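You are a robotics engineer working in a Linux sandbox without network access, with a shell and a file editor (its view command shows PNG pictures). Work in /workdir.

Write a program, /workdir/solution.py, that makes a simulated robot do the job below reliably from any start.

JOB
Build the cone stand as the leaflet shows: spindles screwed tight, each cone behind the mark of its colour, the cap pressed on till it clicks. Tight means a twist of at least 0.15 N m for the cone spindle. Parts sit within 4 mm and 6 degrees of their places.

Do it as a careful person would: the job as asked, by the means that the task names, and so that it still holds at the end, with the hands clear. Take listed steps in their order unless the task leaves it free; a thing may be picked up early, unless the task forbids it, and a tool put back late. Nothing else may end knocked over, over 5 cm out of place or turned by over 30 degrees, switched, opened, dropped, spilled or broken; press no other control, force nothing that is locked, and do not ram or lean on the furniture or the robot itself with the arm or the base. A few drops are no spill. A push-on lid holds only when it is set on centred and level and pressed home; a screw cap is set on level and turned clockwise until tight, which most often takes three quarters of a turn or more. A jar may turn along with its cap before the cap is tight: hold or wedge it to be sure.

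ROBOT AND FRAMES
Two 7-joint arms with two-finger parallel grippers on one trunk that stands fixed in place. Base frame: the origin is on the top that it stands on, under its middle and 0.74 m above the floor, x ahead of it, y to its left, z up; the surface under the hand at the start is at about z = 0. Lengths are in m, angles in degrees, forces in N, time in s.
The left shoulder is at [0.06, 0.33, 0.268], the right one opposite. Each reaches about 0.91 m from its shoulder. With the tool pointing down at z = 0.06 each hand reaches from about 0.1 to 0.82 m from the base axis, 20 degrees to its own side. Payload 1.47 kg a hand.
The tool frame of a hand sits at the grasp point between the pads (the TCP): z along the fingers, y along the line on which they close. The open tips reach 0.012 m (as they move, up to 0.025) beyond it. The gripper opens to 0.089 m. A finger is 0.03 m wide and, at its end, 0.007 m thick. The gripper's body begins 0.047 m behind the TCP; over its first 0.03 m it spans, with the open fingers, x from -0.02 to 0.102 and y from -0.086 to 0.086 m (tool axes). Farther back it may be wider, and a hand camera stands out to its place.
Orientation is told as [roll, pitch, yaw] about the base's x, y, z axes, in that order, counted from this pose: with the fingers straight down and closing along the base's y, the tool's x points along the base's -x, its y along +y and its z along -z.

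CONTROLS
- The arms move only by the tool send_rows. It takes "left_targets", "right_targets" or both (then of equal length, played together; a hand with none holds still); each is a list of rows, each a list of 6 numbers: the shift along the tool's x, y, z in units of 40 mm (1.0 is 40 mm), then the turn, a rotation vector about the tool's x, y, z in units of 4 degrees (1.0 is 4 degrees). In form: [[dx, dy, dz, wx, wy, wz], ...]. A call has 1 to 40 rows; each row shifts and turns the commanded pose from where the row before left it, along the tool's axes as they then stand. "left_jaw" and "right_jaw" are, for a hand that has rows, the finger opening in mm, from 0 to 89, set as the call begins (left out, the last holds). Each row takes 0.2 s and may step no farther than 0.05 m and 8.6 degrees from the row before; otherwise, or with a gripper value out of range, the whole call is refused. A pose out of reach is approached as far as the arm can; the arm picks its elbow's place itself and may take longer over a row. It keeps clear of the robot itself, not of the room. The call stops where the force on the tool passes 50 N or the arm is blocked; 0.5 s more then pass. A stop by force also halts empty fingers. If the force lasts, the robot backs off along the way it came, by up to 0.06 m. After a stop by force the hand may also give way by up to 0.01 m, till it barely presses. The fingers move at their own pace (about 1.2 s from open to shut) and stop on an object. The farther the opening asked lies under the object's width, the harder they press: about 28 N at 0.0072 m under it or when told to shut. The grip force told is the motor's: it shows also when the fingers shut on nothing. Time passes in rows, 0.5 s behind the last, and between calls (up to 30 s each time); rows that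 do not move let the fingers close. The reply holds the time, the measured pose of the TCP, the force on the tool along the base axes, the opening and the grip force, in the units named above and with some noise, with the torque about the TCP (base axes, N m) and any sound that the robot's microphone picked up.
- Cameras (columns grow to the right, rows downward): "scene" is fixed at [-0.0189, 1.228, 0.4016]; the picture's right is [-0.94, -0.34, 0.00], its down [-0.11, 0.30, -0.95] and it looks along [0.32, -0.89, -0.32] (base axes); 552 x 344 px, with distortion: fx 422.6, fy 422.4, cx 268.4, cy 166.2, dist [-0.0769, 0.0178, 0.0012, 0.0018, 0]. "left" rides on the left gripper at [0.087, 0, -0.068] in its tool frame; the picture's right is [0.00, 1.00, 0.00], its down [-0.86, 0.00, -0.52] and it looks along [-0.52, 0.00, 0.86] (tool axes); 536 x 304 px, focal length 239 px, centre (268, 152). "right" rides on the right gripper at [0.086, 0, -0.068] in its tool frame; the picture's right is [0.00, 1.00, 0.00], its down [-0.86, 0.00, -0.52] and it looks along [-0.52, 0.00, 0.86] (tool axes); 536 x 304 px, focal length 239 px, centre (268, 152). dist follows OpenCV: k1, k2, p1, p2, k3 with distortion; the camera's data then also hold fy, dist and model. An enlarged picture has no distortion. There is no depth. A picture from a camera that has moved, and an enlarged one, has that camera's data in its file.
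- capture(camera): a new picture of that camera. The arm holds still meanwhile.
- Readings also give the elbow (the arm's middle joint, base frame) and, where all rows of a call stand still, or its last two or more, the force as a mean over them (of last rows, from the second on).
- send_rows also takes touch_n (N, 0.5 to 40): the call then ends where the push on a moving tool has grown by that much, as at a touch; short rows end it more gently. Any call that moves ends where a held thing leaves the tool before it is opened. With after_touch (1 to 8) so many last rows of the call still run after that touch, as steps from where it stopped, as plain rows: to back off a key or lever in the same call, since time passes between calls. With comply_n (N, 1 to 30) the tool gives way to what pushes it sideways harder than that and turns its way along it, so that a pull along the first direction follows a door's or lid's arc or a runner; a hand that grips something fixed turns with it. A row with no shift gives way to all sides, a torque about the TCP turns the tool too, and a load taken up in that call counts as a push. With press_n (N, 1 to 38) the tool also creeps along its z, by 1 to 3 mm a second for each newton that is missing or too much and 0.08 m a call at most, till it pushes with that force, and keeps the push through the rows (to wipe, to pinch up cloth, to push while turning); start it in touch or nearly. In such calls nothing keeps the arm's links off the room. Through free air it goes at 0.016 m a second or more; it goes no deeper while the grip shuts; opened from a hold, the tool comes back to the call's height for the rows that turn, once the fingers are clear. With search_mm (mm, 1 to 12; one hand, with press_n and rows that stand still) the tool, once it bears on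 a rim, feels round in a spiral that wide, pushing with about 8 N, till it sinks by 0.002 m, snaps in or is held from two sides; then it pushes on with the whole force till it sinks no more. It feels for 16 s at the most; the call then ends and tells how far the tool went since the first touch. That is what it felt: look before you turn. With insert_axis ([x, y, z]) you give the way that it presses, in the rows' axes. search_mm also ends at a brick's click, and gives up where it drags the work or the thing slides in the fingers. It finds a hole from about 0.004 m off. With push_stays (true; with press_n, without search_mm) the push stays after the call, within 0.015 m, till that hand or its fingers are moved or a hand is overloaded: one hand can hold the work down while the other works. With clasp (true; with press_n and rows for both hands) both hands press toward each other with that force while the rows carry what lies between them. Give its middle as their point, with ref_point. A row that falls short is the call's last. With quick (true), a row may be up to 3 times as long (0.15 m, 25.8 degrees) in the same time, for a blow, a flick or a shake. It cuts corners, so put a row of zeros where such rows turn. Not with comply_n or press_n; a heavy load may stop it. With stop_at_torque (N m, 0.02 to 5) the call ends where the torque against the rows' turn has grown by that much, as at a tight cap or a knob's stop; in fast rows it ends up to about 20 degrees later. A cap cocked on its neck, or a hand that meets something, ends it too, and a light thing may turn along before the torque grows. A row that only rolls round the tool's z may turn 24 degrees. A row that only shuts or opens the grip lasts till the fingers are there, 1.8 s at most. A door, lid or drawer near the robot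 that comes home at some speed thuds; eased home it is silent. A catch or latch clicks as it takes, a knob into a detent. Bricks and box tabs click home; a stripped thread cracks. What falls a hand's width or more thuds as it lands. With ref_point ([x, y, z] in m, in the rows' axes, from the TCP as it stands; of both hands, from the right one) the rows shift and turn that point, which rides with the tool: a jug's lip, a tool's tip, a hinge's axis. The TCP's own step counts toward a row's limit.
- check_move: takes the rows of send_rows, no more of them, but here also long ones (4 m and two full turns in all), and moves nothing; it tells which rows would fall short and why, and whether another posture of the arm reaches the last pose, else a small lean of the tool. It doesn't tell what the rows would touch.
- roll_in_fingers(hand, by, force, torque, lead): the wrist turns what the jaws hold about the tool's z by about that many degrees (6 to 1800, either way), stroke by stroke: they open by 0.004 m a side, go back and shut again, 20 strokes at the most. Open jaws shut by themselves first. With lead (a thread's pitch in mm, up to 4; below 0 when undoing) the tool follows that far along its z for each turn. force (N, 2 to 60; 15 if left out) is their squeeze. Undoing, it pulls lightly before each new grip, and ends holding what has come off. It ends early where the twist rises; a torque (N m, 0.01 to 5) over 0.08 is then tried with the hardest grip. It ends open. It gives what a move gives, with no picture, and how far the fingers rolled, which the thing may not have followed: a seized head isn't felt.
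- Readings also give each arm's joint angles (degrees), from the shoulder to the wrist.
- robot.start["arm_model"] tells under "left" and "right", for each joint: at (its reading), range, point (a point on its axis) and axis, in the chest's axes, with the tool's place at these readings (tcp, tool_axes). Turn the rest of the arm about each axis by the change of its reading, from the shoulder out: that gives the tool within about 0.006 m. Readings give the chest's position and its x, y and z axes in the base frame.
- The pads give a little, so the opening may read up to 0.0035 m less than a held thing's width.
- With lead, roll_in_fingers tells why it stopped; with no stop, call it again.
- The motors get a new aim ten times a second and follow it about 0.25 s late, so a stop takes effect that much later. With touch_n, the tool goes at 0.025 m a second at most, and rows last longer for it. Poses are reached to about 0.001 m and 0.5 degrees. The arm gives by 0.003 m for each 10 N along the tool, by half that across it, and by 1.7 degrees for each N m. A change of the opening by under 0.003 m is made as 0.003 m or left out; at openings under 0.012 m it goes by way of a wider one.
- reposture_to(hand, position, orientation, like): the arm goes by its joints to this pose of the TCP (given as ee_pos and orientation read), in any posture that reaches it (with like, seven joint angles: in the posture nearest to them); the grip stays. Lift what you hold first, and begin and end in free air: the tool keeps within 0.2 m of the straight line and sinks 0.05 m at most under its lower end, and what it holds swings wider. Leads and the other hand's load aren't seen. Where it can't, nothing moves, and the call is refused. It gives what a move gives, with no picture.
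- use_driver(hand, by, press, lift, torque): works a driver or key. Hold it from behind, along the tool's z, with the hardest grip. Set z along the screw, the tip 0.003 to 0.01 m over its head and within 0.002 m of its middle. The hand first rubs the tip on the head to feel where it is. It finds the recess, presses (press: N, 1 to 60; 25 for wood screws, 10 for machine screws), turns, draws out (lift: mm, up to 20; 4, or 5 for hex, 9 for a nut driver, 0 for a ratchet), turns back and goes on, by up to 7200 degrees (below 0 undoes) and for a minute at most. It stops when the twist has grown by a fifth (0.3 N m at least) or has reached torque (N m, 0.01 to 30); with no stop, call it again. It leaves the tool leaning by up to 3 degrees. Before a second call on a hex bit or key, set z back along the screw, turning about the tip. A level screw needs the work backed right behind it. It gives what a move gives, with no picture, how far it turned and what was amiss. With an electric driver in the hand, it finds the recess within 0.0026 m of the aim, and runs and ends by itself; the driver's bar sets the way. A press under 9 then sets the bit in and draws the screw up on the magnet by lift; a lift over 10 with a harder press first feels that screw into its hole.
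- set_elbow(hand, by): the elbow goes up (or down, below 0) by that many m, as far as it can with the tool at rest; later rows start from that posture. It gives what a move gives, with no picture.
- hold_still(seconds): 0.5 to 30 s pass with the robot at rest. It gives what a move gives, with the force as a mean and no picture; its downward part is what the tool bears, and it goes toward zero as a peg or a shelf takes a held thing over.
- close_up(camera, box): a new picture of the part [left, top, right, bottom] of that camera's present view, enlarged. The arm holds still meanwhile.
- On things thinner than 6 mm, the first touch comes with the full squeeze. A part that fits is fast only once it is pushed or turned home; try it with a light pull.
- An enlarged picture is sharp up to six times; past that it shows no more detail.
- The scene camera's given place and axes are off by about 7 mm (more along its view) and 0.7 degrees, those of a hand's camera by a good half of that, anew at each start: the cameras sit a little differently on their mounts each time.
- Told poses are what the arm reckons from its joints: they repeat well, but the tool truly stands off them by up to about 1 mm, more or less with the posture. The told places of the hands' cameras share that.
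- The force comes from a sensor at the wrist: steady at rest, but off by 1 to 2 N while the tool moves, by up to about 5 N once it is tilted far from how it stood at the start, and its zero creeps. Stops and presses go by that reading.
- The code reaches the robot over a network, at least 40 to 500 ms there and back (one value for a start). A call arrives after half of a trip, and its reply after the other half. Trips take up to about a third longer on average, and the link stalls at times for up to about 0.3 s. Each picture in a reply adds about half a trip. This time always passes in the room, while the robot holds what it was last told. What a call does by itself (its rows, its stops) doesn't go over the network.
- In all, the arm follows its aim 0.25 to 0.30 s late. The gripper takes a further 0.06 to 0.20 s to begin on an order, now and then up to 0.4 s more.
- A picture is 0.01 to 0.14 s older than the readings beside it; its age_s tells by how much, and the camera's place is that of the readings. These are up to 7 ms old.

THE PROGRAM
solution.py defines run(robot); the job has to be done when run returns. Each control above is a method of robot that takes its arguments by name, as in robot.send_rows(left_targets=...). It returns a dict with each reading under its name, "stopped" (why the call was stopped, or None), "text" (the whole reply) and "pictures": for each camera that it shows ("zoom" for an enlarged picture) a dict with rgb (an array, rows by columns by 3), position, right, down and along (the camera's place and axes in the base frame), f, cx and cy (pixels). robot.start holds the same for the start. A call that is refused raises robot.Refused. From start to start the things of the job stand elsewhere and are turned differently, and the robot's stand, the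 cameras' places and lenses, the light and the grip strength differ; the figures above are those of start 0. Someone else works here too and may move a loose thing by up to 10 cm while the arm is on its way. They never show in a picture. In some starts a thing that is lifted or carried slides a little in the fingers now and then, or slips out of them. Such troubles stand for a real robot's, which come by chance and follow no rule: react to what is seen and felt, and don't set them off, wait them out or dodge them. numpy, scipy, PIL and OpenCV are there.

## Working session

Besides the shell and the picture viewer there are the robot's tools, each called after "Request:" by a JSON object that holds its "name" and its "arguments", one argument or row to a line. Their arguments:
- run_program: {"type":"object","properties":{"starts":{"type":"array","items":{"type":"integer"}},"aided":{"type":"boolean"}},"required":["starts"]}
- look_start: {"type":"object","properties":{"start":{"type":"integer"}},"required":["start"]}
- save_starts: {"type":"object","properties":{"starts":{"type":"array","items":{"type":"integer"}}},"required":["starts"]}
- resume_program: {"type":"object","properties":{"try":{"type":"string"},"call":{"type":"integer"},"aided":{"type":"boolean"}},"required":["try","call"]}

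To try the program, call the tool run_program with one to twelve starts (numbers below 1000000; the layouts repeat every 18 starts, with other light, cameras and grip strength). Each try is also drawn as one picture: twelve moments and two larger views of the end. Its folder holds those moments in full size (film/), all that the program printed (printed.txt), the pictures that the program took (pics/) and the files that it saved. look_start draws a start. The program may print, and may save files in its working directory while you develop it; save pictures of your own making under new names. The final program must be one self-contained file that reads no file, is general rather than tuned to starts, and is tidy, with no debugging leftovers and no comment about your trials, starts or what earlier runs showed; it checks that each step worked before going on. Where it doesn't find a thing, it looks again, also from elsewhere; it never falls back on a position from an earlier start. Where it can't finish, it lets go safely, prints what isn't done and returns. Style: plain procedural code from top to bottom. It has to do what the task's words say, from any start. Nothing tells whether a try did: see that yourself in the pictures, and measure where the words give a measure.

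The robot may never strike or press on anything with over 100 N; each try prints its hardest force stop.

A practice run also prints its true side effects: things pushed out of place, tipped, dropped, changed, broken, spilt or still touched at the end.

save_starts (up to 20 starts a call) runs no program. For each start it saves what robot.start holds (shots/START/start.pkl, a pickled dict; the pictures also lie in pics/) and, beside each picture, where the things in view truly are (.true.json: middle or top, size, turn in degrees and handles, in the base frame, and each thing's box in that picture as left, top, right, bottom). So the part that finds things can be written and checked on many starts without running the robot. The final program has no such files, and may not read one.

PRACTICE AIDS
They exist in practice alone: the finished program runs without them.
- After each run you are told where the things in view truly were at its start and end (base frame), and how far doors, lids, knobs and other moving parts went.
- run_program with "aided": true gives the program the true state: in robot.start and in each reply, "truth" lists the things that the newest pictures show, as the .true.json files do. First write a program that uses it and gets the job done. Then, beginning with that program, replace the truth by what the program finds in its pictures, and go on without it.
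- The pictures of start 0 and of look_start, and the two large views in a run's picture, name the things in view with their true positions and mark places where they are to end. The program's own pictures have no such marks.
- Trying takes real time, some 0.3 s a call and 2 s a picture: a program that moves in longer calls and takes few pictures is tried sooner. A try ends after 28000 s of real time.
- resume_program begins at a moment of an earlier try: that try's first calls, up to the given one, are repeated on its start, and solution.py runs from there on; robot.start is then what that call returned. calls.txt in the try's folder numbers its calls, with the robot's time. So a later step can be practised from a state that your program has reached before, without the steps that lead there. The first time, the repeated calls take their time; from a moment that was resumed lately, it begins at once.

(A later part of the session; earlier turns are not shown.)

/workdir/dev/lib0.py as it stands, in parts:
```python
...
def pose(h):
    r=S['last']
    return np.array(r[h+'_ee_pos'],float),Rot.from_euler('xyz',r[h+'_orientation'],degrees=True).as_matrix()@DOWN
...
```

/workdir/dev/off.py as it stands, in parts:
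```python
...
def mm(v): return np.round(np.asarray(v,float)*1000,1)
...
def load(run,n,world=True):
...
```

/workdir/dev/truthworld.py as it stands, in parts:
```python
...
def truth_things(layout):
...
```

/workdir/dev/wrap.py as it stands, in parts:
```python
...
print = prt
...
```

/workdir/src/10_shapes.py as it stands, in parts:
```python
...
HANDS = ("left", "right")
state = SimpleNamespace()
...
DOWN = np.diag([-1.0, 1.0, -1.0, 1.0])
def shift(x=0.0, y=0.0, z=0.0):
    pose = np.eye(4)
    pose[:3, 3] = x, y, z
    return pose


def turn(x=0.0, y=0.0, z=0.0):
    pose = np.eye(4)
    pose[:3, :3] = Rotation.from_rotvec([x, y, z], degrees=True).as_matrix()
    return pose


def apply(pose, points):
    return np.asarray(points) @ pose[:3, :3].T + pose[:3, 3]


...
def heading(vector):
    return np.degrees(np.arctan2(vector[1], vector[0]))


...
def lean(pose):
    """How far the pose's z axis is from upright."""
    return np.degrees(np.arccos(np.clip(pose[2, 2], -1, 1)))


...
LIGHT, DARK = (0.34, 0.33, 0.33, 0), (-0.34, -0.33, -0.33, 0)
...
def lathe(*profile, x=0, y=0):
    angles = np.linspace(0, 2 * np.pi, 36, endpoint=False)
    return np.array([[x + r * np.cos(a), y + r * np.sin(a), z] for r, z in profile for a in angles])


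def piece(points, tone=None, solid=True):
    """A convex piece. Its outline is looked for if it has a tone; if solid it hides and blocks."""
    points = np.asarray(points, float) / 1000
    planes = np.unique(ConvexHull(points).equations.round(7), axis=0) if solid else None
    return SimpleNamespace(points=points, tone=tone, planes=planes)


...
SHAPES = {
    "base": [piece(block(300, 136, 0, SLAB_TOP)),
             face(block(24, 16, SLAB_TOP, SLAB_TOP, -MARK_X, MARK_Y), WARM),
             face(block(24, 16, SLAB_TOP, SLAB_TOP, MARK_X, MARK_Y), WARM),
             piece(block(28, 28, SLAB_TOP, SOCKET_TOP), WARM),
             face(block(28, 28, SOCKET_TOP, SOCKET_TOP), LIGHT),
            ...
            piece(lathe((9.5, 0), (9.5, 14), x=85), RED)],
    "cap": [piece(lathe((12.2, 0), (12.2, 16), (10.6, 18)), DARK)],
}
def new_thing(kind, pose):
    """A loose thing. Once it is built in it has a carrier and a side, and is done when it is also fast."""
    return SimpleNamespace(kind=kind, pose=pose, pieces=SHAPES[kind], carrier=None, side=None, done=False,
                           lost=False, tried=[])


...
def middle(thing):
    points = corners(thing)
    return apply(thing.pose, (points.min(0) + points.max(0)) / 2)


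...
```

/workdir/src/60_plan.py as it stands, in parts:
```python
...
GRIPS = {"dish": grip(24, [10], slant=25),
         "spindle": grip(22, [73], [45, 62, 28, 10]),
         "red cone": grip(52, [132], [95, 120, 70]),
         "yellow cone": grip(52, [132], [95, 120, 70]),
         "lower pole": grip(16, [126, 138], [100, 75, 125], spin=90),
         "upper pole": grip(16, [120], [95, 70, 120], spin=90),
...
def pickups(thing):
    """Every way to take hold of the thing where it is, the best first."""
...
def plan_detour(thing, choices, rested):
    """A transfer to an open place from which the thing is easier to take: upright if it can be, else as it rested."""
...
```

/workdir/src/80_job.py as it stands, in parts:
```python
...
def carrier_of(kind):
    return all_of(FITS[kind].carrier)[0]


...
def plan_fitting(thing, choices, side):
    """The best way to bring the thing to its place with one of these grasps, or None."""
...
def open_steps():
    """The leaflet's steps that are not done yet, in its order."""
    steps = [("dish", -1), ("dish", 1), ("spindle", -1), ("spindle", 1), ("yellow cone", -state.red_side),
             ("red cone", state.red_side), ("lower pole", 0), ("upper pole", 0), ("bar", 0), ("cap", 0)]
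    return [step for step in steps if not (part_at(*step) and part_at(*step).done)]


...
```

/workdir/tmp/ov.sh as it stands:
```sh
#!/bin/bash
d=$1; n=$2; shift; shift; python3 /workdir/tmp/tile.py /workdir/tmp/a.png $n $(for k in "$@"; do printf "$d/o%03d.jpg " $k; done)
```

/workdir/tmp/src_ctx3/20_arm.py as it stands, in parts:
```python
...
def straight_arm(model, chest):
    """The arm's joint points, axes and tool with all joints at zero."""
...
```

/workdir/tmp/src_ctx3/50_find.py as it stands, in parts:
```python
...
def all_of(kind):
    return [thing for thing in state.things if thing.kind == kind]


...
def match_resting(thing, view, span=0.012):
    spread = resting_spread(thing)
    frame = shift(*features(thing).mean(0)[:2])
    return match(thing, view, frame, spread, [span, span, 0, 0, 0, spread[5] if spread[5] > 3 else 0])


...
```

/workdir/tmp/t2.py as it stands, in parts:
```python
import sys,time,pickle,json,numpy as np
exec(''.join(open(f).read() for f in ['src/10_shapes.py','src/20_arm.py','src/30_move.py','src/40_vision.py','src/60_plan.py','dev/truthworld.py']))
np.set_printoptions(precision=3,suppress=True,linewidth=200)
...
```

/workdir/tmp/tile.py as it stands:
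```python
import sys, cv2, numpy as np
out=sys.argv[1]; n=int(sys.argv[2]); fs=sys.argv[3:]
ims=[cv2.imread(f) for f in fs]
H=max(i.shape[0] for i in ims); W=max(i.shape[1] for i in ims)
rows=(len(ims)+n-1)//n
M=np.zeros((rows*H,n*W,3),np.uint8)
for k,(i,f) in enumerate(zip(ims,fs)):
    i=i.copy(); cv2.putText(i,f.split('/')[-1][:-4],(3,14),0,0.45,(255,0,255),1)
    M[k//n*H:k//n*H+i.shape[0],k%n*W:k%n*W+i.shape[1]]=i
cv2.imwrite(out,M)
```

View /workdir/runs/015_start0/film.png

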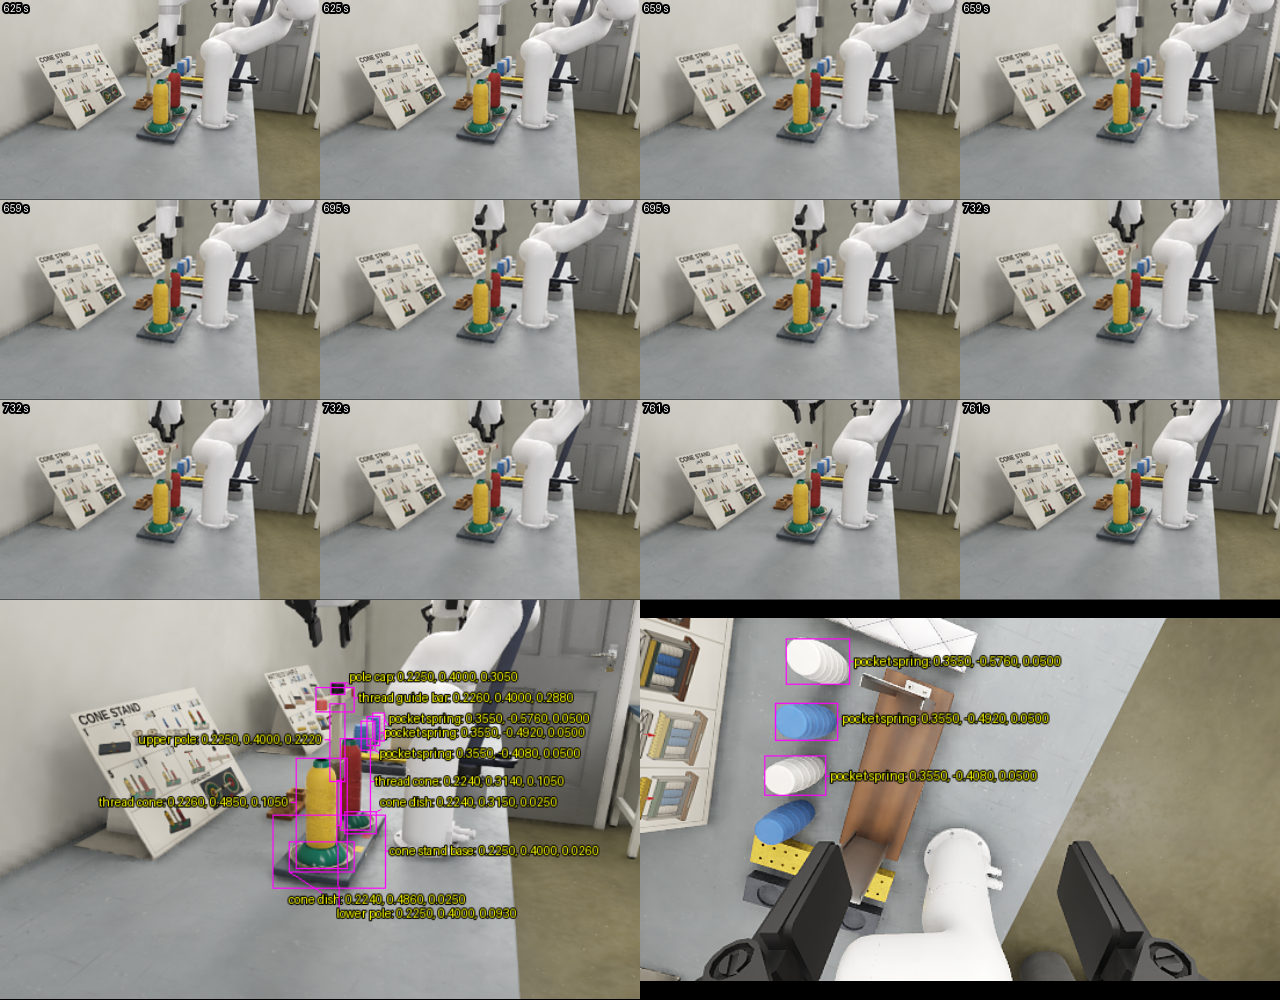

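```bash
cd /workdir; tmp/ov.sh runs/015_start0 2 2 3 4 6 8 10
```

```text
(no output)
```

View /workdir/tmp/a.png

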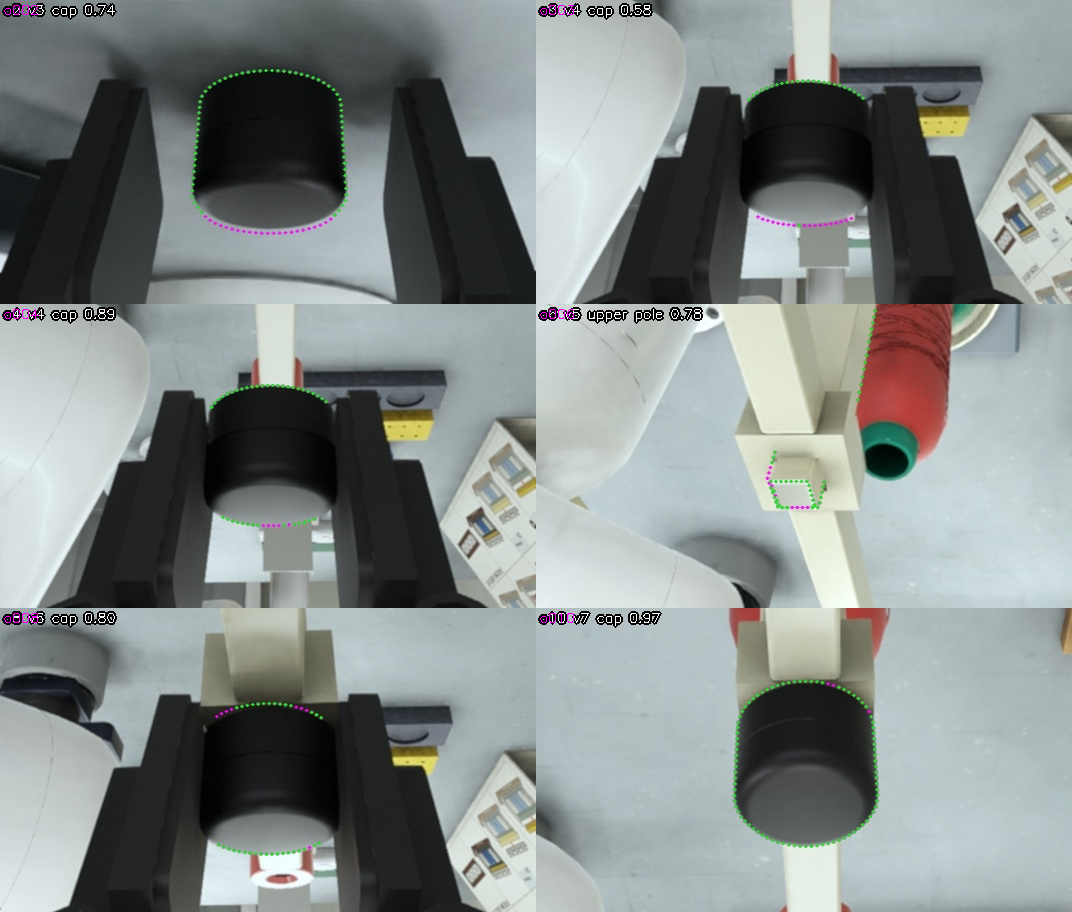

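```bash
cd /workdir; cat > tmp/c1.py <<'EOF'
exec(open('/workdir/dev/off.py').read())
V=[(1,[160,202,0]),(2,[160,202,0]),(3,[160,202,0]),(7,[225.3,400.5,296])]
for prof in [((12.2,0),(12.2,16),(10.6,18)),((12.2,0),(12.2,15),(11.4,16.8),(9.5,18)),((12.2,0),(12.2,14.5),(11.4,16.5),(9.2,17.8)),((12.2,0),(12.2,14),(11.3,16.2),(9,17.5)),((12.3,0),(12.3,14),(11.3,16.6),(8.5,18))]:
    SHAPES['cap']=[piece(lathe(*prof),DARK)]
    out=[]
    for n,p in V:
        v=load(15,n);state.things=[t for t in state.things if t.kind!='cap']
        t=new_thing('cap',shift(*np.array(p)/1000));s=match_resting(t,v,0.003)
        out.append(f'{s.support:.2f} rms {np.sqrt(np.mean(np.minimum(s.misses*s.pixel*1000,1.5)**2)):.2f} mean {np.mean(s.misses*s.pixel*1000):.2f} {mm(t.pose[:2,3])}')
    print(prof);print('   ',' | '.join(out))
EOF
python3 tmp/c1.py
```

```text
((12.2, 0), (12.2, 16), (10.6, 18))
    1.00 rms 0.11 mean 0.02 [159.9 202.4] | 1.00 rms 0.22 mean -0.15 [160.5 201.2] | 0.74 rms 0.42 mean -0.28 [160.9 200.9] | 0.96 rms 0.27 mean 0.06 [225.5 400.6]
((12.2, 0), (12.2, 15), (11.4, 16.8), (9.5, 18))
    1.00 rms 0.16 mean 0.15 [159.7 202.5] | 1.00 rms 0.07 mean 0.02 [160.3 201.5] | 1.00 rms 0.19 mean -0.13 [160.9 200.8] | 0.92 rms 0.34 mean 0.20 [225.5 400.2]
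((12.2, 0), (12.2, 14.5), (11.4, 16.5), (9.2, 17.8))
    1.00 rms 0.23 mean 0.23 [159.6 202.7] | 1.00 rms 0.13 mean 0.11 [160.1 201.6] | 1.00 rms 0.09 mean -0.01 [160.7 201. ] | 0.91 rms 0.36 mean 0.27 [225.5 400. ]
((12.2, 0), (12.2, 14), (11.3, 16.2), (9, 17.5))
    1.00 rms 0.35 mean 0.34 [159.5 202.8] | 1.00 rms 0.25 mean 0.23 [159.9 201.8] | 1.00 rms 0.20 mean 0.16 [160.5 201.3] | 0.92 rms 0.44 mean 0.37 [225.5 399.7]
((12.3, 0), (12.3, 14), (11.3, 16.6), (8.5, 18))
    1.00 rms 0.21 mean 0.18 [159.6 202.7] | 1.00 rms 0.11 mean 0.06 [160.1 201.7] | 1.00 rms 0.12 mean -0.02 [160.6 201.1] | 0.90 rms 0.38 mean 0.24 [225.5 399.9]
```

```bash
cd /workdir; python3 - <<'EOF'
def sub(path, old, new):
    s=open(path).read()
    assert s.count(old)==1, (path, old)
    open(path,'w').write(s.replace(old,new))
sub('src/10_shapes.py','lathe((12.2, 0), (12.2, 16), (10.6, 18))','lathe((12.25, 0), (12.25, 14.6), (11.4, 16.7), (9.2, 18))')
EOF
cat > tmp/t3.py <<'EOF'
exec(open('/workdir/dev/off.py').read())
def show(p,what):
    k=p.pickup;pose=thing.pose@k.grasp
    print(f'   {thing.kind} {what} {k.hand[0]} cost {k.cost:.1f}/{p.cost:.1f} tilt {k.tilt} slant {lean(pose@DOWN):.0f} roll {np.degrees(np.arcsin(pose[2,1])):.0f} tip {apply(k.grasp,[0,0,.025])[2]*1e3:.0f} open {k.opening*1e3:.0f} q',k.angles.round().astype(int),'->',p.angles.round().astype(int),mm(p.goal[:2,3]) if what!='direct' else '')
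def world(s):
    st=pickle.load(open(f'/workdir/shots/{s}/start.pkl','rb'))
    state.reading=st;state.arms={h:straight_arm(st['arm_model'][h],st['chest position']) for h in HANDS};state.loads=dict.fromkeys(HANDS)
    state.things=truth_things(s);state.base=all_of('base')[0]
    lf=all_of('leaflet')
    if lf: state.things.append(new_thing('backdrop',shift(*lf[0].pose[:2,3])@turn(z=heading(state.base.pose[:,0]))))
    state.main='left' if state.base.pose[1,3]>0 else 'right';state.red_side=1
    state.area=ConvexHull([middle(t)[:2] for t in state.things if t.kind in GRIPS])
if __name__=='__main__':
  for s in eval(sys.argv[1]):
    world(s)
    print('layout',s,[(t.kind,mm(middle(t)[:2]).round().tolist(),round(lean(t.pose))) for t in state.things if t.kind in('spindle','cap')]);t0=time.time()
    for kind,side in open_steps():
        for k in range(4):
            options=[(t,pickups(t)) for t in all_of(kind) if not t.carrier]
            plans=[(plan_fitting(t,c,side),t) for t,c in options]
            if any(p for p,_ in plans):
                p,thing=min(plans,key=lambda q:q[0].cost if q[0] else 1e9)
                if p.cost>3.2 or lean(thing.pose)>30:show(p,'direct')
                thing.pose,thing.carrier,thing.side=p.goal,carrier_of(kind),side
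                if kind=='spindle':
                    q=[c for c in pickups(thing) if c.hand==state.main and c.tilt==0]
                    if not q or q[0].cost>3:print('      tighten',q and (round(q[0].cost,1),q[0].angles.round()))
                break
            thing,ch=min(options,key=lambda q:q[1][0].cost if q[1] else 1e9)
            try:p=plan_detour(thing,ch,thing.pose)
            except Failed: print('   FAIL',kind,len(ch));break
            show(p,'stand' if lean(p.goal)<5 else 'lie');thing.pose=p.goal
    print('   time',round(time.time()-t0,1),flush=True)
EOF
(python3 tmp/t3.py "range(0,9)" > tmp/o1.txt 2>&1 & python3 tmp/t3.py "range(9,18)" > tmp/o2.txt 2>&1; wait); cat tmp/o1.txt tmp/o2.txt | sed -E 's/ +/ /g; s/\[ /[/g' | cut -c1-210
```

```text
layout 0 [('spindle', [326.0, 293.0], 0), ('spindle', [274.0, 195.0], 0), ('cap', [160.0, 202.0], 0)]
 time 31.0
layout 1 [('spindle', [270.0, 245.0], 0), ('spindle', [330.0, 259.0], 94), ('cap', [109.0, 260.0], 0)]
 spindle direct l cost 5.9/7.6 tilt -65 slant 29 roll 0 tip 62 open 38 q [153 36 -106 152 11 54 110] -> [-53 2 5 141 20 99 14] 
 cap direct l cost 2.0/3.3 tilt -45 slant 45 roll 0 tip 14 open 41 q [71 -4 -13 151 -2 78 0] -> [-40 -12 -3 108 6 129 9] 
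 time 30.9
layout 2 [('spindle', [235.0, 254.0], 0), ('spindle', [281.0, 253.0], 0), ('cap', [120.0, 240.0], 0)]
 time 30.5
layout 3 [('spindle', [199.0, 198.0], 0), ('spindle', [314.0, 221.0], 94), ('cap', [235.0, 247.0], 0)]
 spindle direct l cost 3.4/4.8 tilt -55 slant 39 roll 0 tip 44 open 38 q [137 41 -85 140 12 65 120] -> [-47 -6 2 147 20 91 15] 
 time 33.2
layout 4 [('spindle', [254.0, 219.0], 0), ('spindle', [323.0, 267.0], 0), ('cap', [185.0, 227.0], 0)]
 time 30.8
layout 5 [('spindle', [267.0, 187.0], 0), ('spindle', [337.0, 203.0], 94), ('cap', [69.0, 237.0], 0)]
 spindle lie l cost 6.9/7.7 tilt 90 slant 20 roll -20 tip 10 open 38 q [39 -45 -8 177 -35 41 -22] -> [-51 14 -1 125 -4 61 70] [292.7 629. ]
 spindle direct l cost 2.7/4.3 tilt -65 slant 29 roll 0 tip 44 open 38 q [-124 26 54 119 1 65 -130] -> [53 2 -8 145 -23 95 -14] 
 time 37.4
layout 6 [('spindle', [248.0, 243.0], 94), ('spindle', [322.0, 243.0], 0), ('cap', [190.0, 264.0], 0)]
 spindle direct l cost 3.8/5.1 tilt -55 slant 39 roll 0 tip 44 open 38 q [149 49 -92 146 23 73 120] -> [-22 -1 -12 142 13 94 10] 
 time 35.7
layout 7 [('spindle', [242.0, 254.0], 94), ('spindle', [303.0, 247.0], 0), ('cap', [117.0, 251.0], 0)]
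 spindle direct l cost 5.9/7.6 tilt -65 slant 29 roll 0 tip 44 open 38 q [87 -9 2 164 144 -46 -32] -> [26 -4 12 152 -28 92 -16] 
 cap direct l cost 1.8/3.2 tilt -30 slant 30 roll 0 tip 8 open 41 q [50 -26 0 164 1 73 2] -> [-57 -32 -1 121 16 115 36] 
 time 34.4
layout 8 [('spindle', [254.0, -362.0], 94), ('spindle', [205.0, -414.0], 0), ('cap', [109.0, -258.0], 0)]
 spindle direct r cost 11.4/16.2 tilt 65 slant 35 roll -20 tip 10 open 30 q [109 -1 -54 160 137 -48 120] -> [-127 57 84 162 -11 68 -117] 
 FAIL cap 0
 time 35.8
layout 9 [('spindle', [135.0, 183.0], 0), ('spindle', [277.0, 175.0], 94), ('cap', [198.0, 157.0], 0)]
 spindle direct l cost 4.7/6.3 tilt -65 slant 29 roll 0 tip 44 open 38 q [-5 -53 43 171 -132 -31 165] -> [53 2 -8 145 -23 95 -14] 
 time 30.8
layout 10 [('spindle', [423.0, -273.0], 94), ('spindle', [495.0, -251.0], 94), ('cap', [288.0, -386.0], 0)]
 spindle direct r cost 2.7/4.1 tilt -65 slant 29 roll 0 tip 44 open 38 q [-119 32 103 154 -4 35 -88] -> [78 24 -2 114 -17 105 -14] 
 spindle direct r cost 5.1/6.6 tilt -65 slant 29 roll 0 tip 62 open 38 q [-33 34 35 98 0 75 -138] -> [-1 21 1 115 23 105 18] 
 time 36.4
layout 11 [('spindle', [235.0, 210.0], 0), ('spindle', [201.0, 116.0], 94), ('cap', [147.0, 213.0], 0)]
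 spindle direct l cost 2.8/4.4 tilt -65 slant 29 roll 0 tip 44 open 38 q [42 -40 54 167 4 48 102] -> [53 2 -9 145 -23 95 -14] 
 bar direct l cost 3.0/3.3 tilt 0 slant 0 roll 0 tip 12 open 40 q [-37 0 62 136 0 44 -70] -> [-22 -55 0 132 0 104 68] 
 time 32.6
layout 12 [('spindle', [254.0, 235.0], 94), ('spindle', [332.0, 240.0], 94), ('cap', [149.0, 218.0], 0)]
 spindle direct l cost 10.2/15.2 tilt 65 slant 35 roll 20 tip 10 open 30 q [60 -48 -47 169 136 -21 -32] -> [-144 48 67 127 -1 85 -132] 
 spindle direct l cost 10.5/15.5 tilt 65 slant 35 roll -20 tip 10 open 30 q [65 -67 -64 165 135 -41 12] -> [154 55 -86 164 11 71 120] 
 time 34.0
layout 13 [('spindle', [247.0, 210.0], 94), ('spindle', [343.0, 250.0], 94), ('cap', [292.0, 234.0], 0)]
 spindle direct l cost 5.5/6.5 tilt -55 slant 39 roll 0 tip 44 open 38 q [-140 93 90 169 -54 79 -70] -> [-53 18 2 116 -1 101 0] 
 spindle lie l cost 9.9/10.6 tilt 90 slant 20 roll -20 tip 10 open 30 q [-47 -38 47 160 -136 -34 56] -> [-61 21 1 116 -3 64 74] [272.7 692.8]
 spindle direct l cost 2.9/4.3 tilt -55 slant 39 roll 0 tip 44 open 38 q [-128 42 51 103 -1 73 -126] -> [-20 -1 -14 142 13 94 10] 
 time 37.3
layout 14 [('spindle', [228.0, 207.0], 0), ('spindle', [297.0, 171.0], 0), ('cap', [80.0, 227.0], 0)]
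 time 30.3
layout 15 [('spindle', [231.0, 250.0], 94), ('spindle', [329.0, 204.0], 0), ('cap', [194.0, 192.0], 0)]
 spindle direct l cost 5.9/7.7 tilt -65 slant 29 roll 0 tip 44 open 38 q [91 -9 1 164 145 -47 -30] -> [26 -4 12 152 -28 92 -16] 
 time 34.6
layout 16 [('spindle', [248.0, 258.0], 93), ('spindle', [321.0, 259.0], 94), ('cap', [176.0, 216.0], 0)]
 spindle lie l cost 3.1/3.6 tilt -120 slant 26 roll 0 tip 47 open 38 q [43 -29 1 167 -34 51 -58] -> [-68 28 2 106 3 72 6] [256.1 768.5]
 spindle direct l cost 3.8/5.1 tilt -65 slant 29 roll 0 tip 44 open 38 q [-92 -14 32 168 0 -4 15] -> [-63 26 2 111 8 108 7] 
 spindle lie l cost 3.2/3.3 tilt 90 slant 3 roll 0 tip 62 open 38 q [22 -42 0 171 0 54 -2] -> [-63 13 -1 130 0 41 -7] [217.2 683.2]
 spindle direct l cost 1.4/4.5 tilt 55 slant 38 roll 0 tip 44 open 38 q [-63 47 1 71 -4 100 -4] -> [-11 -56 68 168 3 75 115] 
 time 49.1
layout 17 [('spindle', [226.0, 203.0], 0), ('spindle', [309.0, 178.0], 94), ('cap', [82.0, 230.0], 0)]
 spindle direct l cost 3.0/4.6 tilt -65 slant 29 roll 0 tip 44 open 38 q [-2 -33 65 158 3 47 105] -> [53 2 -8 145 -23 95 -14] 
 bar direct l cost 4.3/5.1 tilt -20 slant 20 roll 0 tip 5 open 40 q [30 -55 37 172 43 80 24] -> [-45 -46 0 129 15 111 48] 
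 time 34.5
```

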